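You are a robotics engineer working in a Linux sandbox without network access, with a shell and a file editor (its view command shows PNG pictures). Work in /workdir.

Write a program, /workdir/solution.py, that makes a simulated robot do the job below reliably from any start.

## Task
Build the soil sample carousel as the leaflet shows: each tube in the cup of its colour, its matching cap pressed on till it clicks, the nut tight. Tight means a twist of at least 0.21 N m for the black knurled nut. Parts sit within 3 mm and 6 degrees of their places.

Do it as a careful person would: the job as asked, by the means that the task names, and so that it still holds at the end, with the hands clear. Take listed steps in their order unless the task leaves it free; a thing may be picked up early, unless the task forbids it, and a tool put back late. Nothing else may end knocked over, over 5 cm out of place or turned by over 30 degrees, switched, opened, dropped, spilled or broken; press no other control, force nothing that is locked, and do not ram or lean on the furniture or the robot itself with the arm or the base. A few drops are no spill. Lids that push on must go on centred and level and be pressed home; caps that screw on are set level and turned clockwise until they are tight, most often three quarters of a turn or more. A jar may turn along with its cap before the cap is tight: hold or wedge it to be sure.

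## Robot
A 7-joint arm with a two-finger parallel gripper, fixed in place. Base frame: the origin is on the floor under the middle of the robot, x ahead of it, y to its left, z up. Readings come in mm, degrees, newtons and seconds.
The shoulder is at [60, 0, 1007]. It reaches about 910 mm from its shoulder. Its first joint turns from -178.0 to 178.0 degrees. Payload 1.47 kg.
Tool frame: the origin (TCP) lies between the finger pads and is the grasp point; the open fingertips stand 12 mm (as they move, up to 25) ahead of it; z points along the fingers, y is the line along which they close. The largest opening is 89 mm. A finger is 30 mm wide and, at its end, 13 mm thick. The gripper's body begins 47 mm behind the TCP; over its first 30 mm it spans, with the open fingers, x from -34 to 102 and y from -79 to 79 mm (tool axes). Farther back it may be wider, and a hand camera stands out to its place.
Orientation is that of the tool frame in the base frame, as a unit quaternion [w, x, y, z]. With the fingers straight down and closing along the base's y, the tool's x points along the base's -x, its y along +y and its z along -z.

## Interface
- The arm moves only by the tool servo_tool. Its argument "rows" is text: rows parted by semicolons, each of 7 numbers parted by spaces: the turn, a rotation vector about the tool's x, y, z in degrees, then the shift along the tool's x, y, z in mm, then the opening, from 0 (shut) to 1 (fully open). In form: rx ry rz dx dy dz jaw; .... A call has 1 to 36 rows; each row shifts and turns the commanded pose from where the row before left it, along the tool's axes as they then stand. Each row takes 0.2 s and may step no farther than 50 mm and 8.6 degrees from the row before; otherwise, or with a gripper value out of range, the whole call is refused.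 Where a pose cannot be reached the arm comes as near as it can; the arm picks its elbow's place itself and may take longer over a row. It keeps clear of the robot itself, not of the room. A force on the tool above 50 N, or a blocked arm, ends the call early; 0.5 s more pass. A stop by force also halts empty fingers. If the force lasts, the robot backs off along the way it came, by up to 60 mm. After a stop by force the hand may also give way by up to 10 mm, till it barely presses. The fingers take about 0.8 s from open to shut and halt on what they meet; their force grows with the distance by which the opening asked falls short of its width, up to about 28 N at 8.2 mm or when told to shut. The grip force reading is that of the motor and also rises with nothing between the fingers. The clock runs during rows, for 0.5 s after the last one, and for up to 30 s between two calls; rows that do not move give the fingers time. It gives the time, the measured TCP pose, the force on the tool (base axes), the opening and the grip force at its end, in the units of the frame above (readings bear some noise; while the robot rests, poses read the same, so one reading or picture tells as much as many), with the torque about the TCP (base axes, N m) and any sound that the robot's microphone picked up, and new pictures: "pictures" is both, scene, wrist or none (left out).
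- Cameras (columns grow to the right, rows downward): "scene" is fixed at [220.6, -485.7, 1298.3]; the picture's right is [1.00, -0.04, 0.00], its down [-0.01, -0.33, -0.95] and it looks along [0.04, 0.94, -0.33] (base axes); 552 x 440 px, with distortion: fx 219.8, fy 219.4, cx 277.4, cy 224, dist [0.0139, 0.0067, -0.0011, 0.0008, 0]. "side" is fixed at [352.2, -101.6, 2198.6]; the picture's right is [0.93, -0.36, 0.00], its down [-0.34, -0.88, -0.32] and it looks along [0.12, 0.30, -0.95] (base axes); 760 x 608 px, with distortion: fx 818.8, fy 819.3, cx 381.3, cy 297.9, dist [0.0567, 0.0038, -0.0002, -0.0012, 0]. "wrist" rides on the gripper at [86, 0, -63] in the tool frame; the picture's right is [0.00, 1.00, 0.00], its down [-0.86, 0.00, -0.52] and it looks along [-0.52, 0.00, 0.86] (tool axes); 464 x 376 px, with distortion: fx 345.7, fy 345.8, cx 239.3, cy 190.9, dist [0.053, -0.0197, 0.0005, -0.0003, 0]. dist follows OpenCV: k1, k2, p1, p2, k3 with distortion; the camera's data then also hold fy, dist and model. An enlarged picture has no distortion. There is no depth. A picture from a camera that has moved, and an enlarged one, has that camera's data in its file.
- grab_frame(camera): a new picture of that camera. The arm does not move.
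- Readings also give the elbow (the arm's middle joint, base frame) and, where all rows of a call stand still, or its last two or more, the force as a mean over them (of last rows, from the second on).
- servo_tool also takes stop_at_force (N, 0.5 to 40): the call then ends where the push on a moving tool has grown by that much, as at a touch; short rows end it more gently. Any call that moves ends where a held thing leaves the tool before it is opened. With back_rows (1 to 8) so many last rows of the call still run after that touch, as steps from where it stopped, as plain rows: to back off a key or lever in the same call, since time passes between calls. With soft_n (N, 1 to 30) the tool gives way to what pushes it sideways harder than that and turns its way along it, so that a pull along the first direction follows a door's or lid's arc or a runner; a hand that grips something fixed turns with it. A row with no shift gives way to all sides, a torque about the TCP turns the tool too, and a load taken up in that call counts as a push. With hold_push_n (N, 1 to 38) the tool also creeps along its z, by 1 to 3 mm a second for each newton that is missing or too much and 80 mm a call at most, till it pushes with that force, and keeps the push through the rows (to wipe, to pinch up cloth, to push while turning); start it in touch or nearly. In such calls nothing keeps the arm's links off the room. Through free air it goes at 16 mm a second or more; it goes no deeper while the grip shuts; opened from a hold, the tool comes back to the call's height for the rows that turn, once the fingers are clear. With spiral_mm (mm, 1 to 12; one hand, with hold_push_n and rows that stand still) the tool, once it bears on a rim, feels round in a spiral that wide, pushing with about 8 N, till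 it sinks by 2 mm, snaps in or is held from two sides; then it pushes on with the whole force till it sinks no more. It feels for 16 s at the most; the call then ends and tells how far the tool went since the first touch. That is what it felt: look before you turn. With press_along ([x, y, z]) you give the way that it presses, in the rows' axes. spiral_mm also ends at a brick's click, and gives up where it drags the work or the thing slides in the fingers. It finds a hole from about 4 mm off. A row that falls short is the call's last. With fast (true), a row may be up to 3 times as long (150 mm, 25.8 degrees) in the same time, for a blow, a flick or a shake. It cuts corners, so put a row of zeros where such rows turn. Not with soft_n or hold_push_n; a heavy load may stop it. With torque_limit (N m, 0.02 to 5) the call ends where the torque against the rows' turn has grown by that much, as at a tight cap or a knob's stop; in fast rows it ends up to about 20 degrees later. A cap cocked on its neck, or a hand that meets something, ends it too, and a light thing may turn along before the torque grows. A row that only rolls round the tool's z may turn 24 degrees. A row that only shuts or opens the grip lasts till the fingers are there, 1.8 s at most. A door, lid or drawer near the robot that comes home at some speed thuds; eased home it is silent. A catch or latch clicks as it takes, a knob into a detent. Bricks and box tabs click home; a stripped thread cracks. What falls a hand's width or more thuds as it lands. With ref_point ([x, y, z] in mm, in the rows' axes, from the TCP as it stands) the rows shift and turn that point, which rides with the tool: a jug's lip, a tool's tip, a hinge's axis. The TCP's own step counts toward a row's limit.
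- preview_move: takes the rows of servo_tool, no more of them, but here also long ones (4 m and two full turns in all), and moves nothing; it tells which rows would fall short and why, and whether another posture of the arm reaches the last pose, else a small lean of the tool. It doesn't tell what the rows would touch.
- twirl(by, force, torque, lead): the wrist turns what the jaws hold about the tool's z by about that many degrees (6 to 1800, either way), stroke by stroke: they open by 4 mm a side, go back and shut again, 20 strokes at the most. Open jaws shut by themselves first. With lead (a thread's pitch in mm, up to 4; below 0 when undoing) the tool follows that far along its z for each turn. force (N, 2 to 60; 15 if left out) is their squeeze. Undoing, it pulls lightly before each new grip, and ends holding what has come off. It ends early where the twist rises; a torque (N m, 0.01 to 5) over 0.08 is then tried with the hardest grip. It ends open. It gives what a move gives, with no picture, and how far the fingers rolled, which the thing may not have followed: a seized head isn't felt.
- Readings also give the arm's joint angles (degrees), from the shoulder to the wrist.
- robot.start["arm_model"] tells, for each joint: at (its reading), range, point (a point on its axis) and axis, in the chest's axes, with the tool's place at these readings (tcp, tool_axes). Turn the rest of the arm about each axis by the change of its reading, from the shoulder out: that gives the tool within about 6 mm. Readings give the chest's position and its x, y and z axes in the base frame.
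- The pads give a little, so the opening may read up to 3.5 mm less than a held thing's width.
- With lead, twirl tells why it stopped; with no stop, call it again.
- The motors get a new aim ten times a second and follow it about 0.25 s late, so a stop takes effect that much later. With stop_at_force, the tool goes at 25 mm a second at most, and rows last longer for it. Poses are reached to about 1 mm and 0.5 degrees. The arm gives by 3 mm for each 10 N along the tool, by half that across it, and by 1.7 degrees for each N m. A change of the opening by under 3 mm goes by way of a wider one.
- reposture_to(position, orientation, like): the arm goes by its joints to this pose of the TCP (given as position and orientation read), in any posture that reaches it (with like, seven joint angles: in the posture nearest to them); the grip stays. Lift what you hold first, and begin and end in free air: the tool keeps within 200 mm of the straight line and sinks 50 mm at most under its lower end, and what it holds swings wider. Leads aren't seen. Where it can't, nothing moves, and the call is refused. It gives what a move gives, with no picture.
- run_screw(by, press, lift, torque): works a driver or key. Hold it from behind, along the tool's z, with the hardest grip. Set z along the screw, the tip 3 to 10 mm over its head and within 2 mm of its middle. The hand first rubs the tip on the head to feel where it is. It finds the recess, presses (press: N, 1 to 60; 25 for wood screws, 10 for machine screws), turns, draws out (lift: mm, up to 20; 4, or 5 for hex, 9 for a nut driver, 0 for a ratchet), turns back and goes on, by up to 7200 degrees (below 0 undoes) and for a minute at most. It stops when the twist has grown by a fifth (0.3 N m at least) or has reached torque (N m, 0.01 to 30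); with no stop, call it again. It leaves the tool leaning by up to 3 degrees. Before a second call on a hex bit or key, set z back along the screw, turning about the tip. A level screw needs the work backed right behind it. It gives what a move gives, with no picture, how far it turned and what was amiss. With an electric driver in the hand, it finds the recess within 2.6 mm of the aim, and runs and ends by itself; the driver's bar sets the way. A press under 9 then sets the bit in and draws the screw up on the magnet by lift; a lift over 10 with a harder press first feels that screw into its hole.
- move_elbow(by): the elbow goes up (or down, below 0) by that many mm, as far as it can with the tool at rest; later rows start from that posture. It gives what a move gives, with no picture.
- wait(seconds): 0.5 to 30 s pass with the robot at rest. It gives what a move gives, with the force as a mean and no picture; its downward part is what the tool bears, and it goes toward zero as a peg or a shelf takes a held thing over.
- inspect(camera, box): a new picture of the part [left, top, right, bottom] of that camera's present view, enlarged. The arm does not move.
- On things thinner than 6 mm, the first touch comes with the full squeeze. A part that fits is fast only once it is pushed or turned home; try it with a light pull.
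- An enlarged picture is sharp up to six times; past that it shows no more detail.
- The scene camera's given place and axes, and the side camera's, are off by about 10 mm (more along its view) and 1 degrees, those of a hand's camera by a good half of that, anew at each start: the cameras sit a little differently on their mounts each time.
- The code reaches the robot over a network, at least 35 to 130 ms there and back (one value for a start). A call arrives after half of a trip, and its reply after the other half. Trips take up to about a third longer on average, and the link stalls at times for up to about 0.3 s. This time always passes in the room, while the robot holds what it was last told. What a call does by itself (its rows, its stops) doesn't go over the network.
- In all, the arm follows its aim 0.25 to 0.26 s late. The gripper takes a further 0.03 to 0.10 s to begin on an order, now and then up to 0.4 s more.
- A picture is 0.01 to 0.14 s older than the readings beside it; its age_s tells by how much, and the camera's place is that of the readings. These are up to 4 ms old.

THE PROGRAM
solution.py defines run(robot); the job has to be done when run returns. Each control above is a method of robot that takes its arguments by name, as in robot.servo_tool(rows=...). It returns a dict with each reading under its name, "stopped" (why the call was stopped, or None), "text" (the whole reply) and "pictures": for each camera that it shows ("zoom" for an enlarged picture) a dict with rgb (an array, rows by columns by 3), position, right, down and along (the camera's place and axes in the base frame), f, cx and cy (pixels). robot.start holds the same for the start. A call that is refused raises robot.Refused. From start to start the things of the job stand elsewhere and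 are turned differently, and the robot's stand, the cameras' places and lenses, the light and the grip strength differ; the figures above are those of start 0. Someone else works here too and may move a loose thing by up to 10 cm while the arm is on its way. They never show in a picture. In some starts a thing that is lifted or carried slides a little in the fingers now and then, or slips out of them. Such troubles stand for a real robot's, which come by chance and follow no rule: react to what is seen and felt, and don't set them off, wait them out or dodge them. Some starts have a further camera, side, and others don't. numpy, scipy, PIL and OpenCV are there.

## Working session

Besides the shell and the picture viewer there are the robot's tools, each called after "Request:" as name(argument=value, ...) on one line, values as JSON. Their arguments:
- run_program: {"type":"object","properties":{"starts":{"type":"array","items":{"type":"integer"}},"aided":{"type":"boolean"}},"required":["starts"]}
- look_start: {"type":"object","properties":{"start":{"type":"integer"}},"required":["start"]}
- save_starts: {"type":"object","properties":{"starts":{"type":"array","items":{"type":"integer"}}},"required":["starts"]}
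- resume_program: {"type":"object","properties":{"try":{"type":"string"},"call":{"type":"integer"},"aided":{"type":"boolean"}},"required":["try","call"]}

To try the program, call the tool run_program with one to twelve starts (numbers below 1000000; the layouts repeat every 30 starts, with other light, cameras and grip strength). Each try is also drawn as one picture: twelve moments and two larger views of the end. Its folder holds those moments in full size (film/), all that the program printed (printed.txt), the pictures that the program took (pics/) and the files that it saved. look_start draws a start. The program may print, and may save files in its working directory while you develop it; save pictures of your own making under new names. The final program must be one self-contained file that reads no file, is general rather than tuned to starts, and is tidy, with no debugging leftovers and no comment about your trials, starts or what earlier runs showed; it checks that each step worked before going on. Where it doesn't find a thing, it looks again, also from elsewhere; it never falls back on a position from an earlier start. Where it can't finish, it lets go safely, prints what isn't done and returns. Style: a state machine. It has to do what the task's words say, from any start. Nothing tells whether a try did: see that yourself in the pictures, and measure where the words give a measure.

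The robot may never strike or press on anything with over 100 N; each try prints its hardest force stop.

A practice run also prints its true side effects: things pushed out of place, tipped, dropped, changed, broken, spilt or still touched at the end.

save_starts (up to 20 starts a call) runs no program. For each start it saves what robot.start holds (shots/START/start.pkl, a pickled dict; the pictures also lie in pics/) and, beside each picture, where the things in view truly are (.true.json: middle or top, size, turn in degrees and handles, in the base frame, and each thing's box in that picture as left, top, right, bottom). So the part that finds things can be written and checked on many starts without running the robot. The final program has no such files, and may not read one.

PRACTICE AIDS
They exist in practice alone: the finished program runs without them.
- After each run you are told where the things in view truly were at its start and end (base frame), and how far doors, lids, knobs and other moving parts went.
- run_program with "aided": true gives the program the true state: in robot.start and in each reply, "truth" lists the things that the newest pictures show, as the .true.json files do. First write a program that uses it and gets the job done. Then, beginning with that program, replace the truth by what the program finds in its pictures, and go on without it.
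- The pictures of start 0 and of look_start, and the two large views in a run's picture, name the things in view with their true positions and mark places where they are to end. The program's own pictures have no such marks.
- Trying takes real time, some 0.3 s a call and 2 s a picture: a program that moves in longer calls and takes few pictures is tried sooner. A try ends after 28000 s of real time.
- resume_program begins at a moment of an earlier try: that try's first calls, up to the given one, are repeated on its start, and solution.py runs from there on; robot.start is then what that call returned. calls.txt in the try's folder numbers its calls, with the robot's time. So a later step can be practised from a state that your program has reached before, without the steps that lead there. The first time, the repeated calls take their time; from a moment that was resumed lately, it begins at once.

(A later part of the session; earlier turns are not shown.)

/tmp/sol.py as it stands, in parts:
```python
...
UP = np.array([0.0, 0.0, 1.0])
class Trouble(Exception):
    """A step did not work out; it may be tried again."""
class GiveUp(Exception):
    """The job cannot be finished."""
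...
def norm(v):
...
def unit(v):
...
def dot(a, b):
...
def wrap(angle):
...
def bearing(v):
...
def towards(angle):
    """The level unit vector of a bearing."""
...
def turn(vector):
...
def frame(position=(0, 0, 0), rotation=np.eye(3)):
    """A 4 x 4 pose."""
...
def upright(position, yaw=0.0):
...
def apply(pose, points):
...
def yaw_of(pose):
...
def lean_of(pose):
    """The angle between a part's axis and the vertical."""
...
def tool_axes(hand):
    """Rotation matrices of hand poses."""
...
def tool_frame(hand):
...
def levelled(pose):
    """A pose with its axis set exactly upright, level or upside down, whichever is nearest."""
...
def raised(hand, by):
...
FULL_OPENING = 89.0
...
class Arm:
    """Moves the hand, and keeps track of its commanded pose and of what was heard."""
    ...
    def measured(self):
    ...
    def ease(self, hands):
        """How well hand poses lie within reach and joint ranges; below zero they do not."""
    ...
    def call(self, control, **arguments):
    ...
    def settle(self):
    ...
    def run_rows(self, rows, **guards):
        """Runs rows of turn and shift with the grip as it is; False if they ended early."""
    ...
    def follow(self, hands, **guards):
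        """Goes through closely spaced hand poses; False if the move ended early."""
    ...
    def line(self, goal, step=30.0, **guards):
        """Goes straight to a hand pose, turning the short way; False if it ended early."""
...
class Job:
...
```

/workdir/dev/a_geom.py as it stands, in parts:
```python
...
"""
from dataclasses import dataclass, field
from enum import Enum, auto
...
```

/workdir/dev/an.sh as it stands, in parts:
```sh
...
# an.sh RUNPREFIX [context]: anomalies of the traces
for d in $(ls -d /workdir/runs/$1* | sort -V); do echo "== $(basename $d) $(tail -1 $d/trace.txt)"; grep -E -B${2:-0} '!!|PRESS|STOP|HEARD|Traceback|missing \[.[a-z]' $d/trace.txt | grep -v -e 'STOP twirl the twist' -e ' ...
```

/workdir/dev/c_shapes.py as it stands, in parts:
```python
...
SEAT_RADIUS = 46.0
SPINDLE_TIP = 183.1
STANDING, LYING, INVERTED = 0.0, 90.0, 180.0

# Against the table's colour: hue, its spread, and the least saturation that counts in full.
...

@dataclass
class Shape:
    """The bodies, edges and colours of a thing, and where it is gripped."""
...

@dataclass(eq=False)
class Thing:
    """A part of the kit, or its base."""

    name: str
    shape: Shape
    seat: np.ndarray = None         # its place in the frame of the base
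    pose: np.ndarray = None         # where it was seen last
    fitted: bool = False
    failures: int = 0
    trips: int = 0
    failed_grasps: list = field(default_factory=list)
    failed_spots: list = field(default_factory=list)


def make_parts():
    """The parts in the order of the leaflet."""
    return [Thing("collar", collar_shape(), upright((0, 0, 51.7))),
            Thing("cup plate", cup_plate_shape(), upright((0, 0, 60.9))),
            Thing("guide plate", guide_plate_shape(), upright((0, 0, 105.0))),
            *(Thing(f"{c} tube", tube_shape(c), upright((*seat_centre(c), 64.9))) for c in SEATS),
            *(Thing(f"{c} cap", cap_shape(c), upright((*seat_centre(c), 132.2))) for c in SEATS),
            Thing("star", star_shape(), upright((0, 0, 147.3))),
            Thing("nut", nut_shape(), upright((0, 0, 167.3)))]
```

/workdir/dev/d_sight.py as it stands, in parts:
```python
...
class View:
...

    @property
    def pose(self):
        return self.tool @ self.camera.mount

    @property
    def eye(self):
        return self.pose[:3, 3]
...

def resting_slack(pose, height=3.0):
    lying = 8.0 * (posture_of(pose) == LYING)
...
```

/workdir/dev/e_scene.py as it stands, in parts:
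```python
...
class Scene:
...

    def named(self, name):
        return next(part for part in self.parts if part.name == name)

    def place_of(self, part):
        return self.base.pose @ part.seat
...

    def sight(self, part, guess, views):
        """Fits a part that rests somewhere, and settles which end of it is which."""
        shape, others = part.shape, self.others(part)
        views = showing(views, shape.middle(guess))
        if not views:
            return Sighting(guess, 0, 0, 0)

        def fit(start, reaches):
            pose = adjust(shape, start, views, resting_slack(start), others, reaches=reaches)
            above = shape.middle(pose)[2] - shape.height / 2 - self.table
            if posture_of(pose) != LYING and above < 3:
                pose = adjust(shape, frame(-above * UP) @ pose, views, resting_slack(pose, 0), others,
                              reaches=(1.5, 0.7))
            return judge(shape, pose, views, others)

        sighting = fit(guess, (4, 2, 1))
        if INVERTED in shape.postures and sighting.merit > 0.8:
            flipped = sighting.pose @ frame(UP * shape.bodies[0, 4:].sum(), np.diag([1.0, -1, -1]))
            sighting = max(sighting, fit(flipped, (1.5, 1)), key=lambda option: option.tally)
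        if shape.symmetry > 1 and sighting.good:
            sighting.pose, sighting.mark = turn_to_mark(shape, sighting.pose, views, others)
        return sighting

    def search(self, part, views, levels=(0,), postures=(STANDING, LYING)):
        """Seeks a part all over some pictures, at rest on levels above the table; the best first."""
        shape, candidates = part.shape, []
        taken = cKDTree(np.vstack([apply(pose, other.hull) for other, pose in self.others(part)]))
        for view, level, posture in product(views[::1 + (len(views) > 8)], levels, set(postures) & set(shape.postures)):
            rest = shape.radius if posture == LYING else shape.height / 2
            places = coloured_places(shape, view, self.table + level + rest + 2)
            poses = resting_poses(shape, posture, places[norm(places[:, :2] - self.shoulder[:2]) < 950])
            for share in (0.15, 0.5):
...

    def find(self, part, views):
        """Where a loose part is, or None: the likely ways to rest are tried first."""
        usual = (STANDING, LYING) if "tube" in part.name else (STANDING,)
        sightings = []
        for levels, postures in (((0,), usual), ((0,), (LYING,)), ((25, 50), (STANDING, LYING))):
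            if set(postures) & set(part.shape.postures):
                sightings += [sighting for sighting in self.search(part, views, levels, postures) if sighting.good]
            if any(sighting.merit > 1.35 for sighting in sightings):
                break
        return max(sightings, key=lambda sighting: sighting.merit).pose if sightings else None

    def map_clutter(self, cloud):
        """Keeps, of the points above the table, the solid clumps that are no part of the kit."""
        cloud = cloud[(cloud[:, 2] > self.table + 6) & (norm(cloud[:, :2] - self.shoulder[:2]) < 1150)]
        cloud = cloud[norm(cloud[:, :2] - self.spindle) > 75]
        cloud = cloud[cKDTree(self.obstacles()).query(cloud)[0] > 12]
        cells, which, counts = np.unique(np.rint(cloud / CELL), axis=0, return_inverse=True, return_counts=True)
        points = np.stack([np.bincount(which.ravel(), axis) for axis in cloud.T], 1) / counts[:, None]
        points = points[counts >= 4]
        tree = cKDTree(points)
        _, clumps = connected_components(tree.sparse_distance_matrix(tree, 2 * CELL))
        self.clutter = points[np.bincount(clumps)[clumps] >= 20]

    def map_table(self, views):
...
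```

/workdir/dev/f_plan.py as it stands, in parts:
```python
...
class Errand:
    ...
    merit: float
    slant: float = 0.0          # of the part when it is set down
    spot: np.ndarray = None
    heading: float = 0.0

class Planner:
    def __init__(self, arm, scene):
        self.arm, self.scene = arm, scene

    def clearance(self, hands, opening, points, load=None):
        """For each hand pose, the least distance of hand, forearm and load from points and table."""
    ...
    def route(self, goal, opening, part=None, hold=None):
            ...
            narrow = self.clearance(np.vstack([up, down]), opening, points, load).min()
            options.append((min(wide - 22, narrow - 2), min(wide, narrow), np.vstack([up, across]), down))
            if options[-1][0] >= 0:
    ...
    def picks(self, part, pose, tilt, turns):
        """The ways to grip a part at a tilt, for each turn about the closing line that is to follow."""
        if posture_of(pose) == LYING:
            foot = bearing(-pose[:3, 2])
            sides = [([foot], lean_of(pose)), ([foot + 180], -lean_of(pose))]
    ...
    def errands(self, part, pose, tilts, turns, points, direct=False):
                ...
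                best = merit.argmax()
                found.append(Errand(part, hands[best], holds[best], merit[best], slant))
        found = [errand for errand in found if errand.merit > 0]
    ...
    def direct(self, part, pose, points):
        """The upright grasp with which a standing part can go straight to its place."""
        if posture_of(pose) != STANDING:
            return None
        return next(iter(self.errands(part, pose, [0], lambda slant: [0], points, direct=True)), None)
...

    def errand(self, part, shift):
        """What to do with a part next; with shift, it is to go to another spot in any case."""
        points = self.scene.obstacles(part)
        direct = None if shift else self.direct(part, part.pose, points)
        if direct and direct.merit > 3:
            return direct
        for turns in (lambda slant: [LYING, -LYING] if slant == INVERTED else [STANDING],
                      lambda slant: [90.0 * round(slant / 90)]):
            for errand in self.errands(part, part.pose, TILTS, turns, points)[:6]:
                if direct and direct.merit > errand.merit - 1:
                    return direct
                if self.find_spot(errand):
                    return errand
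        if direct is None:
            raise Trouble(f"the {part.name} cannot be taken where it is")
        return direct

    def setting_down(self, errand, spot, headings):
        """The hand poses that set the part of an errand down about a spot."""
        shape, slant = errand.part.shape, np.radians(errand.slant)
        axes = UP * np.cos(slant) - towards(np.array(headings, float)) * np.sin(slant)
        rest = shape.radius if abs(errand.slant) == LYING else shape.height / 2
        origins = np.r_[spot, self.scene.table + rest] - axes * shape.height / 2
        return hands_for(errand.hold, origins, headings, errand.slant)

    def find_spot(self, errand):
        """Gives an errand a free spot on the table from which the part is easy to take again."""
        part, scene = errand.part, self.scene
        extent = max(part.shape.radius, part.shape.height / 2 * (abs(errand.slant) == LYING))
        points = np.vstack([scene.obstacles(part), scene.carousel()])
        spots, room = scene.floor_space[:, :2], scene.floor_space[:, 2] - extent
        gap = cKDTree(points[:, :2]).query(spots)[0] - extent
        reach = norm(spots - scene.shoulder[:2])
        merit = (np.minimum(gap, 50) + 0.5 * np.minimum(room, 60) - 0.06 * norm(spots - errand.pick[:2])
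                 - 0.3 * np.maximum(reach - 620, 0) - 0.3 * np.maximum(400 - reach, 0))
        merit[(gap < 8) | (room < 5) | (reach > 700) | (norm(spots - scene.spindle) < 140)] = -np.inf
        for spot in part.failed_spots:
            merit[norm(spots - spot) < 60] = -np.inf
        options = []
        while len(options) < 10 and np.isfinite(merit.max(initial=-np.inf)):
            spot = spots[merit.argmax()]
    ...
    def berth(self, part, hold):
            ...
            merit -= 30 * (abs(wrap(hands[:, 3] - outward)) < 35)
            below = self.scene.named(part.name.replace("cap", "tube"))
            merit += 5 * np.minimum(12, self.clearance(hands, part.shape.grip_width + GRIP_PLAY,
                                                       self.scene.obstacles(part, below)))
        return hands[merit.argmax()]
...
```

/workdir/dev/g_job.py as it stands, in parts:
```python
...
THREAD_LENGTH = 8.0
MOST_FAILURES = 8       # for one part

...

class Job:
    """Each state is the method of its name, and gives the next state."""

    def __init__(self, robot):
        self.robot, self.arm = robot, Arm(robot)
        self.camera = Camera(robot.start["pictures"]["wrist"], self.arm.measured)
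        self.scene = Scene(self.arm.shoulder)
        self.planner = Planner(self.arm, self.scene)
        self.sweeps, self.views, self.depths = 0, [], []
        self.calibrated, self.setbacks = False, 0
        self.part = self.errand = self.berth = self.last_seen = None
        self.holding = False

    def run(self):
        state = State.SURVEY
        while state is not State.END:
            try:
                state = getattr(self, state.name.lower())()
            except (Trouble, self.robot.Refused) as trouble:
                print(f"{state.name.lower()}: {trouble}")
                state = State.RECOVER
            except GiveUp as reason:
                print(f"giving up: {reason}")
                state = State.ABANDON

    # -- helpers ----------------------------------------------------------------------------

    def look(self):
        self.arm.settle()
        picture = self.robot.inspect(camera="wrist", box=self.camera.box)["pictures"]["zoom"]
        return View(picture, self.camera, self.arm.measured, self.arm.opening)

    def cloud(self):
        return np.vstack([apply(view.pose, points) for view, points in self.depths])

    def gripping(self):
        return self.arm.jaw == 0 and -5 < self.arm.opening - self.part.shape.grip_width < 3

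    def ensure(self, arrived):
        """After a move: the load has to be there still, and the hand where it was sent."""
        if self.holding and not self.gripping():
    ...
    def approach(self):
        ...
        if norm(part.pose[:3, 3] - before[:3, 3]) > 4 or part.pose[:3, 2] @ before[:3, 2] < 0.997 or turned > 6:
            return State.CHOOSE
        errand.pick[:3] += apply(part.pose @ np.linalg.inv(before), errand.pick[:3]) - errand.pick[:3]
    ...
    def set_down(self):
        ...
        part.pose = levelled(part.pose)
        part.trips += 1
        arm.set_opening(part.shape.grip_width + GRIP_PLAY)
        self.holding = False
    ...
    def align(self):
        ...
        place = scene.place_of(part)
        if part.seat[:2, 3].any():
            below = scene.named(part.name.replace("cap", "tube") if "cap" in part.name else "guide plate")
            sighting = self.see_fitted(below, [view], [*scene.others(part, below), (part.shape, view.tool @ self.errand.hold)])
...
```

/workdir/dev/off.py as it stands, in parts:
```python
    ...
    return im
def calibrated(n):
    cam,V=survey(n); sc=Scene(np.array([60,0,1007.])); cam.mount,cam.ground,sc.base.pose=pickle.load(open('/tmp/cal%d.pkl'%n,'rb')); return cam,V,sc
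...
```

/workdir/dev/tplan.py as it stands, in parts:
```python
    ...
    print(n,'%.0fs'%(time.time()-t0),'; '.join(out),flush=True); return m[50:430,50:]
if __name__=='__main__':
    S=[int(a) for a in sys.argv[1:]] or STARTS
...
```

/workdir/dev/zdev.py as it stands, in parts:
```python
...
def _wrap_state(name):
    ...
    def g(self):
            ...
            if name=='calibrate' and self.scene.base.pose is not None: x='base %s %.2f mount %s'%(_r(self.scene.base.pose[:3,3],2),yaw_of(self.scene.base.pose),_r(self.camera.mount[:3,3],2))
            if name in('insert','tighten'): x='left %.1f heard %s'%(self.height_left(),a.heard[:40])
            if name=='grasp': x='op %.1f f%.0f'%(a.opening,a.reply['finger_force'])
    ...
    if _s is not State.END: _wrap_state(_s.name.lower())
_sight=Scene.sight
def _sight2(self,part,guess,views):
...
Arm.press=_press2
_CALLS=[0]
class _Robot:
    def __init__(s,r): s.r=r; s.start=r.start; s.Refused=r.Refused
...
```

View /workdir/pics/t.png

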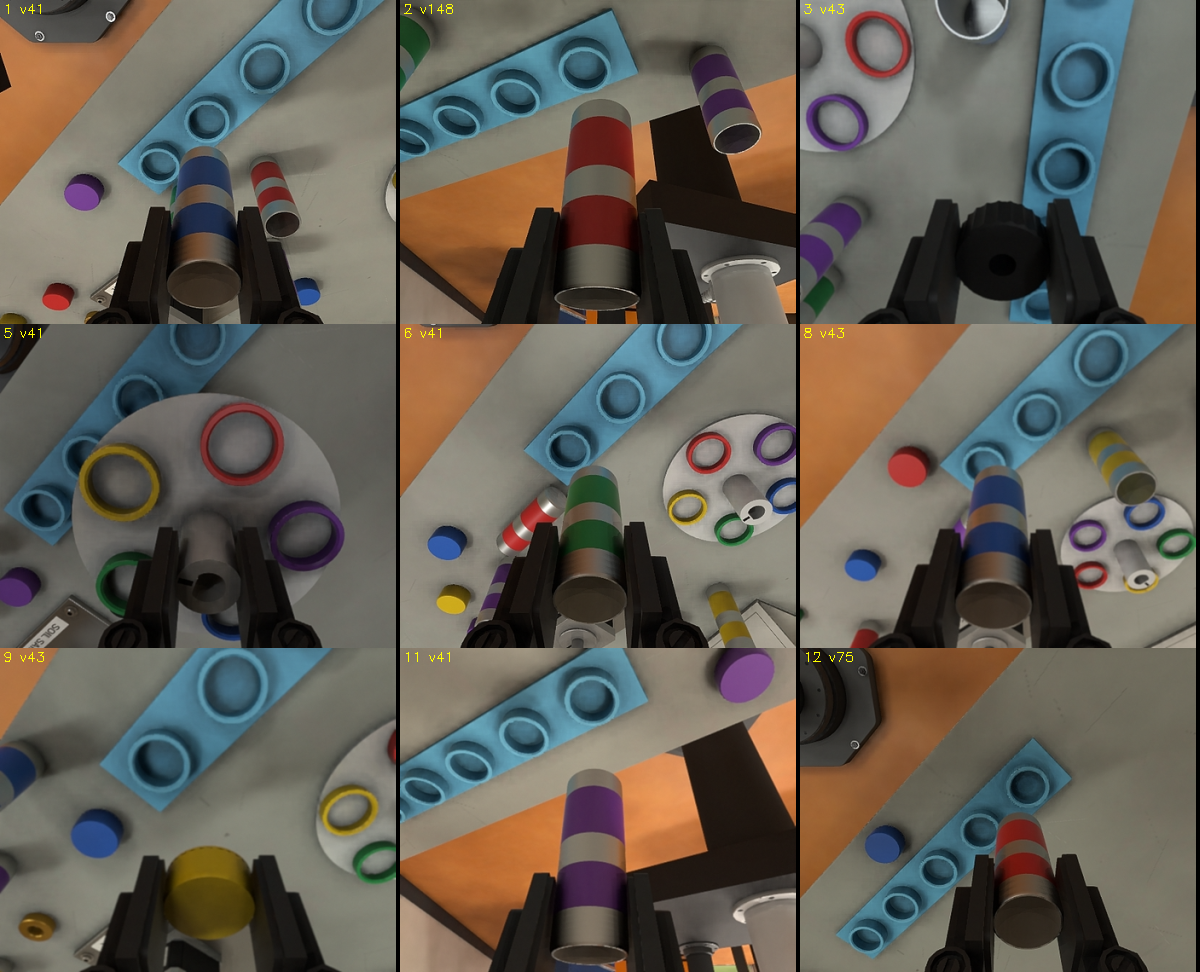

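```bash
cd /workdir && f(){ sed -e 's/  */ /g' -e 's/ cpu[0-9.]*//' -e 's/\.0\([],]\)/\1/g' | cut -c1-150; }; grep -v -E ' (recover|choose +[a-z ]+cpu[0-9.]+ *$)' runs/015_start2/trace.txt | sed -n 4,42p | f; echo; grep -B5 -A8 'did not close' runs/015_start7/trace.txt | f;  echo; grep -B4 -A8 'did not close' runs/015_start12/trace.txt | f
```

```text
 145 c132 v40 take_stock missing ['yellow tube'] clutter 2463
 269 c228 v40 survey 
 269 c228 v70 take_stock missing [] clutter 254
 269 c228 v70 choose yellow tube pick [605, 384, 841, 130, 27] m8.4 spot [248, 532] slant 90 h150
 sight e0.11 c0.13 n105 mark9.0 moved [1.1, -0.7, 0.6] lean 180 err [-15.3, 5.7, 22.6] 0
 310 c234 v70 approach yellow tube !! Trouble('the yellow tube is not where it was')
 329 c249 v71 search yellow tube 
 433 c348 v74 survey yellow tube 
 433 c348 v106 take_stock yellow tube missing ['yellow tube'] clutter 4356
 464 c349 v106 survey yellow tube !! Trouble('there is no clear way')
 490 c365 v106 search yellow tube 
 596 c464 v109 survey yellow tube 
 596 c464 v141 take_stock yellow tube missing [] clutter 110
 596 c464 v141 choose red tube pick [482, 346, 824, 10, 20] m11.0 spot [376, 364] slant 0 h200
 sight e0.98 c0.99 n171 mark9.0 moved [-0.6, 0.1, 0.3] lean 0 err [-0.7, 0.1, 1.1] 0
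 641 c470 v141 approach red tube 
 651 c475 v142 grasp red tube op 0.0 f20 !! Trouble('the red tube slipped out of the fingers')
 672 c492 v142 search red tube 
 672 c492 v145 choose purple cap pick [457, 458, 767, 160, 0] m12.8 spot [440, 468] slant 0 h140
 sight e1.00 c0.98 n66 mark9.0 moved [0.3, 0, 0] lean 0 err [0, -0.6, 0.2] 0
 689 c498 v145 approach purple cap 
 699 c503 v146 grasp purple cap op 31.7 f24
 hold ok=True e1.00 c0.92 d[-0.23, 0.01, -0.05] rot[0, 0.1, -0] err [-0.3, -0.1, 0.3] tilt 0
 712 c512 v146 set_down purple cap 
 712 c512 v147 choose red tube pick [482, 347, 823, 10, 20] m10.8 spot [376, 364] slant 0 h200
 sight e0.97 c0.99 n175 mark9.0 moved [-0.6, -0.3, 1] lean 0 err [-0.5, 0.3, 1.1] 0
 728 c518 v147 approach red tube 
 739 c523 v148 grasp red tube op 25.2 f24
 hold ok=True e1.00 c0.89 d[0.12, 0.09, 0.04] rot[0, 0, 0.1] err [0.2, -0.2, 1] tilt 0
 754 c530 v148 set_down red tube !! Trouble('the spot is not free')
 STOP servo_tool stopped in row 3: the held thing left the tool; the commanded pose is now the measured one [379.6, 366.9, 940]
 756 c532 v149 carry red tube !! Trouble('the red tube slipped out of the fingers')
 776 c548 v149 search red tube 
 776 c548 v152 choose yellow tube pick [614, 393, 817, 190, 0] m12.2 spot [384, 396] slant 0 h110
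 sight e0.44 c0.40 n171 mark9.0 moved [1.8, 0.2, 4.3] lean 0 err [3.5, 5.4, -1.2] 0
 790 c554 v152 approach yellow tube !! Trouble('the yellow tube is not where it was')
 807 c569 v153 search yellow tube 
 913 c666 v156 survey yellow tube 
 913 c666 v186 take_stock yellow tube missing [] clutter 910

 fitted red tube e0.92 c0.96 n130 off [-0.8, 0.4, -1.2]
 544 c347 v67 check red tube off [-0.8, 0.4, -1.2] yaw 0.0 lean 0.7
 544 c347 v68 choose yellow cap pick [423, 231, 767, 80, 0] m11.5 
 sight e0.98 c0.98 n66 mark9.0 moved [-0.2, 0.3, 0] lean 0 err [0.3, 0.3, -0.1] 0
 556 c353 v68 approach yellow cap 
 564 c357 v69 grasp yellow cap op 0.0 f15 !! Trouble('the fingers did not close on the yellow cap')
 568 c359 v69 recover yellow cap 
 568 c359 v69 choose yellow cap 
 590 c374 v69 search yellow cap 
 590 c374 v72 choose yellow cap pick [504, 216, 767, 110, 0] m11.9 
 sight e0.97 c0.98 n67 mark9.0 moved [-0.2, 0, 0] lean 0 err [-0.3, 0, -0.1] 0
 604 c380 v72 approach yellow cap 
 615 c385 v73 grasp yellow cap op 31.1 f28
 618 c387 v73 carry yellow cap 

 339 c215 v48 check collar off [-0, 0.1, -0.2] yaw 0.0 lean 0.0
 339 c215 v49 choose cup plate pick [293, 588, 792, 0, 0] m13.3 
 sight e0.97 c0.99 n530 mark9.0 moved [0.1, -0.2, 0] lean 0 err [0.5, -0.4, -0.4] 0
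 349 c221 v49 approach cup plate 
 358 c225 v50 grasp cup plate op 0.1 f20 !! Trouble('the fingers did not close on the cup plate')
 360 c227 v50 recover cup plate 
 360 c227 v50 choose cup plate 
 378 c241 v50 search cup plate 
 378 c241 v53 choose cup plate pick [259, 634, 792, 140, 0] m13.5 
 sight e0.98 c0.99 n529 mark9.0 moved [0.1, 0.2, 0] lean 0 err [0.2, -0.2, -0.4] -0
 391 c247 v53 approach cup plate 
 401 c252 v54 grasp cup plate op 23.8 f25
 410 c255 v54 carry cup plate 
```

```bash
cd /workdir/dev && cat > t1.py <<'EOF'
from off import *
R=Run('015_start2'); sc=R.scene(152); p=sc.named('yellow tube'); g=upright((612,388,746))
ims=[];lab=[]
for i in [v.n for v in showing([R.view(i) for i in range(32)],g[:3,3]+30*UP)][::2]+[70,71,72,73,152]:
    v=R.view(i); s=judge(p.shape,g,[v],sc.others(p)); im=draw(v,[(p.shape,g)],4,others=sc.others(p),crop=2.5)
    if im.size: ims.append(im); lab.append('%d e%.2f c%.2f n%d'%(i,s.edges,s.colour,s.count))
sheet(ims,5,size=(280,280),labels=lab); print(R.cam.ground)
EOF
python3 t1.py
```

```text
[130.17201166 127.305      111.39622642]
```

View /workdir/pics/t.png

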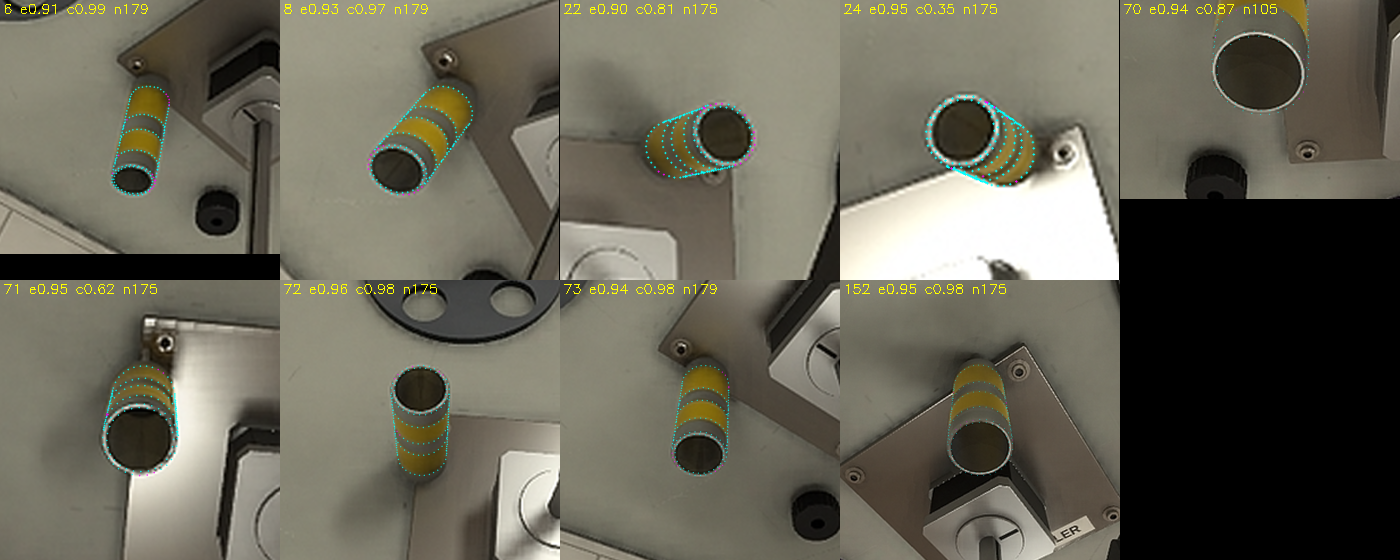

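```bash
cd /workdir && f(){ sed -e 's/  */ /g' -e 's/ cpu[0-9.]*//' -e 's/\.0\([],]\)/\1/g' | cut -c1-170; }; grep -B9 -A5 'slipped' runs/015_start6/trace.txt | f;  echo; grep -B9 -A12 'slipped' runs/015_start11/trace.txt | f; grep -h 'STOP' runs/015_start*/trace.txt | grep -v 'twirl the twist' | f | head -20; grep -h 'hold ok' runs/015_start*/trace.txt | awk '{print}' | python3 -c "
import sys,re
for l in sys.stdin:
    d=eval(re.search(r'd(\[.*?\])',l).group(1)); r=eval(re.search(r'rot(\[.*?\])',l).group(1)); e=re.search(r'err (\[.*?\])',l)
    e=eval(e.group(1)) if e else [0]
    if max(map(abs,d))>1.2 or max(map(abs,r))>2 or 'False' in l or (max(map(abs,e))>1.2 and max(map(abs,e))<2.7): print(l.strip())"
```

```text
 262 c192 v49 approach purple tube 
 272 c197 v50 grasp purple tube op 26.0 f28
 hold ok=True e0.97 c0.74 d[0.21, 0.06, -0.14] rot[0, 0.2, 0.1] err [-0.3, -0.1, -0.4] tilt 0
 288 c204 v50 set_down purple tube !! Trouble('the spot is not free')
 290 c205 v51 recover purple tube 
 293 c207 v51 carry purple tube 
 hold ok=True e0.96 c0.84 d[0.08, -0.02, -0.09] rot[-0, 0.1, -0] err [0.2, -0.5, -0.7] tilt 0
 fitted guide plate e0.28 c0.00 n178 off [-0.1, -0, -0.4]
 STOP servo_tool stopped in row 5: the force on the tool passed its limit at 50 N (the readings are from after the stop); the commanded pose is now the measured one [486.
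 296 c210 v51 align purple tube !! Trouble('the purple tube slipped out of the fingers')
 HEARD thud, thud
 298 c212 v52 recover purple tube 
 298 c212 v52 choose purple tube 
 315 c227 v52 search purple tube 
 315 c227 v55 choose red tube pick [372, 306, 770, 136, 20] m7.9 spot [328, 308] slant 0 h330

 199 c143 v41 grasp purple tube op 26.1 f27
 hold ok=True e0.99 c0.84 d[0.05, -0.01, -0.01] rot[-0, 0.1, -0] err [-0.2, -0.3, -0] tilt 0
 214 c150 v41 set_down purple tube !! Trouble('the spot is not free')
 216 c151 v42 recover purple tube 
 224 c154 v42 carry purple tube 
 hold ok=True e1.00 c0.84 d[0.13, 0.02, -0.04] rot[0, 0.1, 0] err [-0.5, -0.2, 0.8] tilt 0
 fitted guide plate e0.30 c0.21 n279 off [0.1, 0.1, -0.1]
 HEARD thud
 STOP servo_tool stopped in row 6: the held thing left the tool; the commanded pose is now the measured one [642.3, -129.1, 939.6]
 227 c157 v42 align purple tube !! Trouble('the purple tube slipped out of the fingers')
 230 c159 v43 recover purple tube 
 230 c159 v43 choose purple tube 
 250 c174 v43 search purple tube 
 250 c174 v46 choose red tube pick [570, 20, 817, 60, 0] m12.5 spot [528, 44] slant 0 h60
 sight e0.14 c0.02 n175 mark9.0 moved [1, -2.9, -0] lean 0 err [75.2, 34.1, 24.7] 0
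 262 c180 v46 approach red tube !! Trouble('the red tube is not where it was')
 263 c181 v47 recover red tube 
 263 c181 v47 choose red tube 
 280 c195 v47 search red tube 
 280 c195 v50 choose blue tube pick [707, -163, 775, 273, 10] m7.6 spot [520, 84] slant -90 h190
 sight e1.00 c0.99 n129 mark9.0 moved [-0, 1.7, 2.7] lean 83 err [0.1, 2, 1.8] 0
 294 c201 v50 approach blue tube 
 STOP servo_tool stopped in row 6: the held thing left the tool; the commanded pose is now the measured one [642.3, -129.1, 939.6]
 STOP servo_tool stopped in row 3: the held thing left the tool; the commanded pose is now the measured one [379.6, 366.9, 940]
 STOP servo_tool stopped in row 5: the force on the tool passed its limit at 50 N (the readings are from after the stop); the commanded pose is now the measured one [486.
hold ok=True e1.00 c0.95 d[0.14, -0.02, 1.15] rot[0.2, -0.2, -0.0] err [2.5, -0.2, 0.5] tilt 88
hold ok=True e0.96 c0.95 d[0.03, -0.02, 0.1] rot[0.0, -0.1, -0.0] err [2.0, 0.5, -0.1] tilt 88
hold ok=True e0.96 c0.96 d[0.02, -0.02, 0.02] rot[-0.0, -0.1, 0.0] err [2.0, -0.2, -0.6] tilt 86
hold ok=True e1.00 c0.92 d[-1.25, 0.0, -0.12] rot[0.0, 0.1, -0.0] err [-0.4, -0.3, -0.5] tilt 0
hold ok=True e0.99 c0.95 d[0.39, 0.15, 0.01] rot[4.6, 2.2, -1.7] err [-0.2, -0.2, 0.5] tilt 2
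hold ok=True e0.98 c0.97 d[0.11, 0.12, -0.15] rot[-0.0, 2.6, 0.1] err [-0.1, -0.3, 0.1] tilt 1
hold ok=True e0.93 c0.94 d[1.48, 0.17, -0.66] rot[0.0, -0.1, 3.0] err [0.8, 0.1, 0.4] tilt 0
hold ok=True e1.00 c0.98 d[-1.2, -0.06, -0.06] rot[-0.3, 2.3, 0.9] err [-0.0, -0.8, -1.5] tilt 0
hold ok=True e0.60 c0.88 d[-0.34, 0.18, 0.56] rot[0.1, 3.8, -0.6] err [1.4, -0.3, -0.9] tilt 5
hold ok=False e0.38 c0.85 d[0.0, 0.0, 0.0] rot[0.0, 0.0, 0.0] err [0.2, 0.2, -1.0] tilt 46
hold ok=True e0.56 c0.98 d[-1.26, -0.03, -0.06] rot[0.8, -5.7, 2.2] err [-0.6, 1.0, -0.9] tilt 46
hold ok=True e0.75 c0.85 d[3.78, 0.02, -3.31] rot[0.0, 0.7, 0.0] err [1.5, -3.6, 1.0] tilt 52
hold ok=True e0.67 c0.98 d[-0.65, -0.0, 0.04] rot[0.0, -0.1, 0.0] err [-2.2, 1.4, 1.2] tilt 54
hold ok=True e0.62 c0.92 d[-4.29, -0.0, 2.6] rot[0.1, 0.3, 0.2] err [0.3, -1.7, -0.4] tilt 57
hold ok=True e0.78 c0.85 d[-5.09, 0.03, 4.49] rot[-0.8, -0.9, -2.9] err [6.2, -4.9, -2.9] tilt 56
hold ok=True e1.00 c0.97 d[-0.67, -0.01, -0.09] rot[-0.0, -0.0, 0.0] err [0.1, 1.2, -1.5] tilt 0
hold ok=True e0.98 c0.97 d[-0.48, -0.02, -0.05] rot[-0.0, 0.1, 0.1] err [-0.9, 1.4, -2.2] tilt 0
hold ok=True e0.98 c0.97 d[1.57, -0.01, -2.85] rot[0.0, -1.3, -0.7] err [0.3, -0.6, 0.6] tilt 0
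hold ok=True e0.96 c0.97 d[-0.43, -0.01, -0.0] rot[0.0, 0.0, 0.0] err [-0.9, -0.2, -1.9] tilt 0
hold ok=True e0.98 c0.97 d[1.14, 0.07, -2.19] rot[0.0, -0.7, 1.1] err [-0.5, -0.5, 0.5] tilt 0
hold ok=True e0.98 c0.91 d[1.7, 0.32, -1.45] rot[2.6, -0.6, -1.3] err [1.2, -1.7, 0.4] tilt 89
hold ok=True e0.91 c0.82 d[-1.4, -0.37, 2.1] rot[6.0, -0.4, -2.4] err [0.4, -0.5, 0.2] tilt 1
```

```bash
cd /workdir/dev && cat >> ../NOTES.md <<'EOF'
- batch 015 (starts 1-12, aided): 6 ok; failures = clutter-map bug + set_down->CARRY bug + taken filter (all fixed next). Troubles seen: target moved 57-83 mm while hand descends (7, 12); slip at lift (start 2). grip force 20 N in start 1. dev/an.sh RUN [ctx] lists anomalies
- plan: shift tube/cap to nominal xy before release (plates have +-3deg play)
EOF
cat > /tmp/e.py <<'EOF'
import sys; sys.path.insert(0,'/workdir/dev')
from ed import *
# ---- shapes
redef('c','Thing','''
@dataclass(eq=False)
class Thing:
    """A part of the kit, or its base."""

    name: str
    shape: Shape
    seat: np.ndarray = None         # its place in the frame of the base
    pose: np.ndarray = None         # None while it is lost
    last_seen: np.ndarray = None    # where to look first once it is lost
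    handy_at: np.ndarray = None     # a pose at which it can wait for its turn
    fitted: bool = False
    searches: int = 0
    failures: int = 0
    trips: int = 0
    failed_grasps: list = field(default_factory=list)
    shunned: list = field(default_factory=list)     # centres and radii of spots not to be used

    @property
    def kind(self):
        return self.name.split()[-1]

    @property
    def on_spindle(self):
        return not self.seat[:2, 3].any()

    def lose(self, point=None):
        self.last_seen = self.shape.middle(self.pose) if point is None else point
        self.pose, self.fitted, self.searches = None, False, 0
''')
sub('c','SPINDLE_TIP = 183.1\n','SPINDLE_TIP = 183.1\nBASE_PLATE = 6.0\n')
sub('d','''    @property
    def merit(self):''','''    @property
    def absent(self):
        return self.count >= 40 and self.edges < 0.5 and self.colour < 0.4

    @property
    def merit(self):''')
redef('d','resting_slack','''
def resting_slack(pose, height=3.0, free=False):
    lean = 8.0 * (free or 3 < lean_of(pose) < 177)
    return np.array([8, 8, height, lean, lean, 10])
''')
# ---- scene
redef('e','Scene.carousel','''
    def carousel(self, before=None):
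        """Points of the carousel as it will be in the end, or when it is a part's turn."""
        parts = self.parts[:self.parts.index(before)] if before else self.parts
        return np.vstack([apply(self.base.pose, self.base.shape.hull),
                          *(apply(self.place_of(part), part.shape.hull) for part in parts)])

    def over_base(self, points):
        return abs(apply(np.linalg.inv(self.base.pose), points)[..., :2]).max(-1) < 76

    def over_place(self, part):
        """Whether a part stands on the axis of its place."""
        off = part.shape.middle(part.pose) - part.shape.middle(self.place_of(part))
        return norm(off[:2]) < 4 and off[2] > -3 and lean_of(part.pose) < 8
''')
redef('e','Scene.sight','''
    def sight(self, part, guess, views):
        """Fits a part that rests somewhere, and settles which end of it is which."""
        shape, others = part.shape, self.others(part)
        views = showing(views, shape.middle(guess))
        if not views:
            return Sighting(guess, 0, 0, 0)

        def fit(start, reaches, free=False):
            pose = adjust(shape, start, views, resting_slack(start, free=free), others, reaches=reaches)
            middle = shape.middle(pose)
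            above = middle[2] - shape.height / 2 - self.table
            above -= BASE_PLATE * (above > BASE_PLATE / 2 and self.over_base(middle))
            if abs(pose[2, 2]) > 0.999 and above < 3:
                pose = levelled(frame(-above * UP) @ pose)
                pose = adjust(shape, pose, views, resting_slack(pose, 0), others, reaches=(1.5, 0.7))
            return judge(shape, pose, views, others)

        sighting = fit(guess, (4, 2, 1))
        if sighting.edges < 0.7 and sighting.colour > 0.5:
            leaning = fit(sighting.pose, (6, 4, 3, 2, 1, 0.7), free=True)
            sighting = leaning if leaning.edges > sighting.edges + 0.12 else sighting
        if INVERTED in shape.postures and sighting.merit > 0.8:
            flipped = sighting.pose @ frame(UP * shape.bodies[0, 4:].sum(), np.diag([1.0, -1, -1]))
            sighting = max(sighting, fit(flipped, (1.5, 1)), key=lambda option: option.tally)
        if part.kind == "collar" and lean_of(sighting.pose) > 90:
            sighting.pose = sighting.pose @ frame(UP * shape.height, np.diag([1.0, -1, -1]))
        if shape.symmetry > 1 and sighting.good:
            sighting.pose, sighting.mark = turn_to_mark(shape, sighting.pose, views, others)
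        return sighting
''')
redef('e','Scene.search','''
    def vacant(self, part, poses):
        """The poses of a part that no other part is known to take."""
        taken = cKDTree(np.vstack([self.shoulder, *(apply(pose, shape.hull)
                                                    for shape, pose in self.others(part, self.base))]))
        for share in (0.15, 0.5):
            core = poses[:, :3, 3] + share * part.shape.height * poses[:, :3, 2]
            poses = poses[taken.query(core, distance_upper_bound=9)[0] > 9]
        return poses

    def resting(self, part, views, postures, levels=(0, BASE_PLATE)):
        """Poses at rest on some levels that have the part's colours in one of the pictures."""
        shape, found = part.shape, [np.zeros((0, 4, 4))]
        for view, level, posture in product(views[::1 + (len(views) > 8)], levels, postures):
            rest = shape.radius if posture == LYING else shape.height / 2
            places = coloured_places(shape, view, self.table + level + rest + 2)
            places = places[norm(places[:, :2] - self.shoulder[:2]) < 950]
            places = places[self.over_base(places)] if level == BASE_PLATE else places
            poses = self.vacant(part, resting_poses(shape, posture, places))
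            colour = pooled(colour_support, shape, poses, [view], 1)
            found.append(poses[np.argsort(-colour)[:min(250, (colour > 0.2).sum())]])
        return np.concatenate(found)

    def guesses(self, part, views):
        """Sets of poses at which a part may be, the likeliest first."""
        shape = part.shape
        yield self.resting(part, views, (STANDING, LYING) if part.kind == "tube" else (STANDING,))
        if part is self.loose[0]:
            heights = np.arange(0, SPINDLE_TIP - part.seat[2, 3], 3.0)
            yield resting_poses(shape, STANDING, shape.middle(self.place_of(part)) + np.outer(heights, UP))
        if part.kind != "tube" and LYING in shape.postures:
            yield self.resting(part, views, (LYING,))
        yield self.resting(part, views, shape.postures[:2], (20, 35, 50, 110, 140))
''')
redef('e','Scene.find','''
    def find(self, part, views):
        """Seeks a lost part all over some pictures."""
        sightings = []
        for poses in self.guesses(part, views):
            tried = (self.sight(part, pose, views) for _, pose in best_poses(part.shape, poses, views, 3))
            sightings += [sighting for sighting in tried if sighting.good]
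            if any(sighting.merit > 1.45 for sighting in sightings):
                break
        if sightings:
            part.pose = max(sightings, key=lambda sighting: sighting.merit).pose
            self.clutter = self.clutter[cKDTree(apply(part.pose, part.shape.hull)).query(self.clutter)[0] > 12]

    def review(self, views):
        """Gives up for lost the parts that some pictures should show and do not."""
        covered = self.named("star").fitted
        for part in self.parts:
            if part.pose is not None and not (part.fitted and (part.on_spindle or covered)):
                seen = showing(views, part.shape.middle(part.pose))
                if judge(part.shape, part.pose, seen, self.others(part)).absent:
                    print(f"the {part.name} is no longer where it was")
                    part.lose()
''')
sub('e','''        cloud = cloud[cKDTree(self.obstacles()).query(cloud)[0] > 12]''','''        cloud = cloud[cKDTree(self.obstacles()[len(self.clutter):]).query(cloud)[0] > 12]''')
sub('e','''    def named(self, name):''','''    @property
    def loose(self):
        return [part for part in self.parts if not part.fitted]

    def named(self, name):''')
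sub('e','''    def place_of(self, part):''','''    def socket(self, part):
        """The part that a tube goes into, or that a cap goes onto."""
        return self.named("guide plate" if part.kind == "tube" else f"{part.shape.colour} tube")

    def place_of(self, part):''')
# ---- plan
sub('f','''    slant: float = 0.0          # of the part when it is set down
''','''    slant: float = 0.0          # of the part when it is set down
    fitting: bool = False
''')
sub('f','''        if posture_of(pose) == LYING:
            foot''','''        if 12 < lean_of(pose) < 168:
            foot''')
sub('f','found.append(Errand(part, hands[best], holds[best], merit[best], slant))','found.append(Errand(part, hands[best], holds[best], merit[best], slant, direct))')
sub('f','''        if posture_of(pose) != STANDING:
            return None''','''        if lean_of(pose) > 12:
            return None''')
redef('f','Planner.hemmed_in','''
    def handy(self, part):
        """Whether a part can wait where it is: upright, and not to be hemmed in by the carousel."""
        if part.handy_at is not part.pose:
            if lean_of(part.pose) > 12 or part.pose[2, 3] > self.scene.table + 10:
                return False
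            if norm(part.pose[:2, 3] - self.scene.spindle) < 250:
                errand = self.direct(part, part.pose, np.vstack([self.scene.clutter, self.scene.carousel(part)]))
                if errand is None or errand.merit < 4:
                    return False
        part.handy_at = part.pose
        return True
''')
redef('f','Planner.errand','''
    def errand(self, part, shift):
        """What to do with a part next, if anything; with shift, it is to go to another spot."""
        points = self.scene.obstacles(part)
        if not shift and self.scene.over_place(part) and not part.on_spindle:
            points = self.scene.obstacles(part, self.scene.socket(part))
        direct = None if shift else self.direct(part, part.pose, points)
        if direct and (direct.merit > 3 or self.scene.over_place(part)):
            return direct
        for turns in (lambda slant: [LYING, -LYING] if abs(slant) > 135 else [STANDING],
                      lambda slant: [90.0 * round(slant / 90)]):
            for errand in self.errands(part, part.pose, TILTS, turns, points)[:6]:
                if direct and direct.merit > errand.merit - 1:
                    return direct
                if self.find_spot(errand):
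                    return errand
        return direct

    def room_for(self, part):
        """An errand that moves away one of the neighbours of a part that cannot be taken."""
        def distance(other):
            return norm(other.pose[:2, 3] - part.pose[:2, 3]) - other.shape.radius

        for other in sorted((p for p in self.scene.loose if p is not part and p.pose is not None), key=distance):
            if distance(other) < 120:
                other.shunned.append((part.pose[:2, 3], 130 + other.shape.radius))
                errand = self.errand(other, shift=True)
                if errand:
                    return errand
        return None

    def next_errand(self):
        """First stands up and clears away what needs it; then takes the parts in their order."""
        first, *later = self.scene.loose
        awkward = [part for part in later if part.pose is not None and not self.handy(part)]
        for part in sorted(awkward, key=lambda part: (part.failures, -part.shape.middle(part.pose)[2])):
            errand = self.errand(part, shift=True)
            if errand:
                return errand
        for part in awkward:
            in_the_way = norm(apply(part.pose, part.shape.hull)[:, :2] - self.scene.spindle).min() < 70
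            if in_the_way and first.name == "cup plate" and part.kind == "tube":
                return self.room_for(part)
        return self.errand(first, shift=False) or self.room_for(first)
''')
sub('f','''        for spot in part.failed_spots:
            merit[norm(spots - spot) < 60] = -np.inf''','''        for spot, radius in part.shunned:
            merit[norm(spots - spot) < radius] = -np.inf''')
sub('f','''        if part.seat[:2, 3].any():
            outward''','''        if not part.on_spindle:
            outward''')
sub('f','''            below = self.scene.named(part.name.replace("cap", "tube"))
            merit += 5 * np.minimum(12, self.clearance(hands, part.shape.grip_width + GRIP_PLAY,
                                                       self.scene.obstacles(part, below)))''','''            points = self.scene.obstacles(part, self.scene.socket(part))
            merit += 5 * np.minimum(12, self.clearance(hands, part.shape.grip_width + GRIP_PLAY, points))''')
sub('f','''        self.arm, self.scene = arm, scene
''','''        self.arm, self.scene = arm, scene
        self.headroom = 22.0    # kept on the way across
''')
sub('f','min(wide - 22, narrow - 2)','min(wide - self.headroom, narrow - 2)')
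EOF
python3 /tmp/e.py && python3 - <<'EOF'
s=open('/workdir/dev/g_job.py').read()
head=s[:s.index('class Job:')]
body='''class Job:
    """Each state is the method of its name, and gives the next state."""

    def __init__(self, robot):
        self.robot, self.arm = robot, Arm(robot)
        self.camera = Camera(robot.start["pictures"]["wrist"], self.arm.measured)
        self.scene = Scene(self.arm.shoulder)
        self.planner = Planner(self.arm, self.scene)
        self.sweeps, self.views, self.depths = 0, [], []
        self.calibrated, self.setbacks = False, 0
        self.part = self.errand = self.berth = None
        self.holding = False

    def run(self):
        state = State.SURVEY
        while state is not State.END:
            try:
                state = getattr(self, state.name.lower())()
            except (Trouble, self.robot.Refused) as trouble:
                print(f"{state.name.lower()}: {trouble}")
                state = State.RECOVER
            except GiveUp as reason:
                print(f"giving up: {reason}")
                state = State.ABANDON

    # -- helpers ----------------------------------------------------------------------------

    def look(self):
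        self.arm.settle()
        picture = self.robot.inspect(camera="wrist", box=self.camera.box)["pictures"]["zoom"]
        return View(picture, self.camera, self.arm.measured, self.arm.opening)

    def cloud(self):
        return np.vstack([apply(view.pose, points) for view, points in self.depths])

    def gripping(self):
        return self.arm.jaw == 0 and -5 < self.arm.opening - self.part.shape.grip_width < 3

    def loosen(self):
        self.arm.set_opening(self.part.shape.grip_width + GRIP_PLAY)
        self.holding = False

    def ensure(self, arrived=True):
        """After a move: the load has to be there still, and the hand where it was sent."""
        if self.holding and not self.gripping():
            self.holding = False
            self.part.lose(self.arm.measured[:3, 3])
            raise Trouble(f"the {self.part.name} slipped out of the fingers")
        if not arrived:
            raise Trouble(f"a move ended early ({self.arm.reply['stopped']})")

    def travel(self, goal):
        load = (self.part, self.errand.hold) if self.holding else ()
        across, down = self.planner.route(goal, self.arm.opening, *load)
        arrived = self.arm.follow(across)
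        if not arrived and "force" in (self.arm.reply["stopped"] or ""):
            self.planner.headroom = 44.0
        self.ensure(arrived)
        self.arm.swing(across[-1])
        self.ensure()
        if norm(down[-1] - across[-1]) > 0.01:
            self.ensure(self.arm.follow(down))

    def rise(self, height):
        """Goes straight up, as far towards a height as the arm reaches."""
        goals = [raised(self.arm.hand, by) for by in np.linspace(max(height - self.arm.hand[2], 0), 0, 8)]
        self.ensure(self.arm.line(next((goal for goal in goals if self.arm.ease(goal) > -4), goals[-1])))

    def get_clear(self):
        near = norm(self.arm.hand[:2] - self.scene.spindle) < 70
        self.rise(self.scene.table + (SPINDLE_TIP + 100 if near else 170))

    def look_about(self, point, distance, count):
        views = []
        for hand in self.planner.vantages(self.camera, point, distance, count):
            self.travel(hand)
            views.append(self.look())
        return views

    def see_hold(self, view):
        """Fits the part between the fingers, which centre it; False if it does not show there."""
        self.ensure()
        shape, hold = self.part.shape, self.errand.hold
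        axis, closing = view.tool[:3, :3] @ hold[:3, 2], view.tool[:3, 1]
        axes = np.stack([np.cross(closing, axis), closing, axis], 1)

        def fit(start, slack, reaches):
            return judge(shape, adjust(shape, view.tool @ start, [view], slack, axes=axes, reaches=reaches), [view])

        sighting = fit(hold, (1, 0.1, 0.3, 0, 0.5, 2), (1.5, 1, 0.7))
        starts = [hold] if sighting.edges > 0.85 else slid_holds(shape, hold, view)
        slid = max((fit(start, (5, 0.3, 5, 0, 8, 8), (4, 2, 1, 0.7)) for start in starts), key=lambda s: s.edges)
        sighting = slid if slid.edges > sighting.edges + 0.04 else sighting
        if not sighting.good:
            return False
        marked, clearness = turn_to_mark(shape, sighting.pose, [view]) if shape.symmetry > 1 else (None, 0)
        self.errand.hold = np.linalg.inv(view.tool) @ (marked if clearness > 1.5 else sighting.pose)
        return True

    def see_fitted(self, part, views, others):
        """Fits a part about its place on the carousel."""
        guess = part.pose if part.fitted else self.scene.place_of(part)
        slack = (0.4, 0.4, 2, 0, 0, 3) if part.on_spindle else (2, 2, 1.5, 1, 1, 0)
        pose = adjust(part.shape, guess, views, slack, others, reaches=(3, 2, 1, 0.7))
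        return judge(part.shape, pose, views, others)

    def nearest_berth(self, heading, place=None):
        hands = self.planner.berths(self.part, self.errand.hold, place)
        return hands[abs(wrap(hands[:, 3] - heading)).argmin()]

    def entry_height(self):
        """How far above its place a part is free of all that it goes over or into."""
        return {"cap": 50.0, "tube": 68.0}.get(self.part.kind, SPINDLE_TIP + 16 - self.part.seat[2, 3])

    def height_left(self):
        """How far the held part is above where it is to be let go."""
        return self.arm.measured[2, 3] - self.berth[2]

    # -- states -----------------------------------------------------------------------------

    def survey(self):
        """Takes pairs of pictures all over the table."""
        if self.sweeps == MOST_SWEEPS:
            raise GiveUp("a part cannot be found or taken")
        arm, arcs = self.arm, SWEEPS[self.sweeps % len(SWEEPS)]
        hands = [self.camera.hand_at(arm.shoulder + reach * towards(azimuth) + height * UP, azimuth + heading, tilt)
                 for azimuths, reach, height, heading, tilt in arcs for azimuth in azimuths]
        self.sweeps, self.views, self.depths = self.sweeps + 1, [], []
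        arm.set_opening(FULL_OPENING)
        if self.calibrated:
            self.travel(hands[0])
        for hand in hands:
            if arm.swing(hand):
                first = self.look()
                self.ensure(arm.line(np.r_[hand[:3] + 60 * tool_axes(hand)[:, 1], hand[3:]]))
                self.views += [first, self.look()]
                self.depths.append((first, depth_points(*self.views[-2:])))
        if not self.views:
            raise Trouble("no point of view can be reached")
        return State.TAKE_STOCK if self.calibrated else State.CALIBRATE

    def calibrate(self):
        """Finds the base, and looks at it from all sides to learn how the camera sits."""
        scene, mount = self.scene, self.camera.mount
        scene.find_base(self.views[::2], self.cloud())
        if scene.base.pose is None:
            return State.SURVEY
        scene.map_clutter(self.cloud())
        tip, views = apply(scene.base.pose, SPINDLE_TIP * UP), []
        for heading, tilt, height in CALIBRATION:
            heading += bearing(tip - scene.shoulder)
            hand = self.camera.hand_facing(tip - 70 * UP, (height + 140) / np.cos(np.radians(tilt + 31)), heading, tilt)
            hand = np.r_[tip + height * UP, heading, 0] if tilt == 0 else hand
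            if self.arm.ease(hand) > 0 and self.planner.clearance(hand[None], FULL_OPENING, scene.obstacles()) > 30:
                self.travel(hand)
                views.append(self.look())
        sighting = scene.calibrate(views + showing(self.views[::2], scene.base.pose[:3, 3]))
        if sighting.edges < 0.65 or sighting.mark < 0.5:
            print("the base does not show clearly")
            self.camera.mount = mount
            self.rise(self.arm.shoulder[2] + 120)
            return State.SURVEY
        scene.learn_ground(self.views)
        self.calibrated = True
        return State.TAKE_STOCK

    def take_stock(self):
        """Finds the loose parts, the clutter and the bare table in the survey."""
        scene = self.scene
        scene.review(self.views)
        for part in sorted(scene.loose, key=lambda part: (part.kind == "tube", -part.shape.radius)):
            if part.pose is None:
                scene.find(part, self.views)
                part.searches += 1
        scene.map_clutter(self.cloud())
        scene.map_table(self.views)
        return State.CHOOSE

    def choose(self):
        """Has lost parts sought, those that are not yet needed only twice; then plans an errand."""
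        loose = self.scene.loose
        if not loose:
            return State.FINISH
        for self.part in loose:
            if self.part.pose is None and self.part.searches == 0:
                return State.SEARCH
        if any(part.pose is None and (part.searches < 2 or part is loose[0]) for part in loose):
            return State.SURVEY
        self.part = loose[0]
        place = self.scene.place_of(self.part)
        if self.part.kind not in ("cap", "nut") and seated(self.part.shape, self.part.pose, place):
            self.part.fitted = True
            return State.CHOOSE
        self.errand = self.planner.next_errand()
        if self.errand is None:
            print(f"there is no way to go on with the {self.part.name}")
            for part in loose:
                part.pose = None
            return State.SURVEY
        self.part = self.errand.part
        return State.APPROACH

    def search(self):
        """Looks about where a part was last, and sees whether its neighbours are still there."""
        scene, part = self.scene, self.part
        self.arm.set_opening(FULL_OPENING)
        near = norm(part.last_seen[:2] - scene.spindle) < 100
        views = self.look_about(np.r_[part.last_seen[:2], scene.table + (70 if near else 20)], 340, 3 + near)
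        part.searches = 1
        scene.review(views)
        for lost in scene.loose:
            if lost.pose is None:
                scene.find(lost, views)
        return State.CHOOSE

    def approach(self):
        """Hovers over the part and sees whether it and its neighbours are still there."""
        errand, part = self.errand, self.part
        hover = raised(errand.pick, HOVER)
        self.travel(np.r_[hover[:4], max(hover[4], -35)])
        self.arm.set_opening(part.shape.grip_width + 40)
        view, before = self.look(), part.pose
        sighting = self.scene.sight(part, before, [view])
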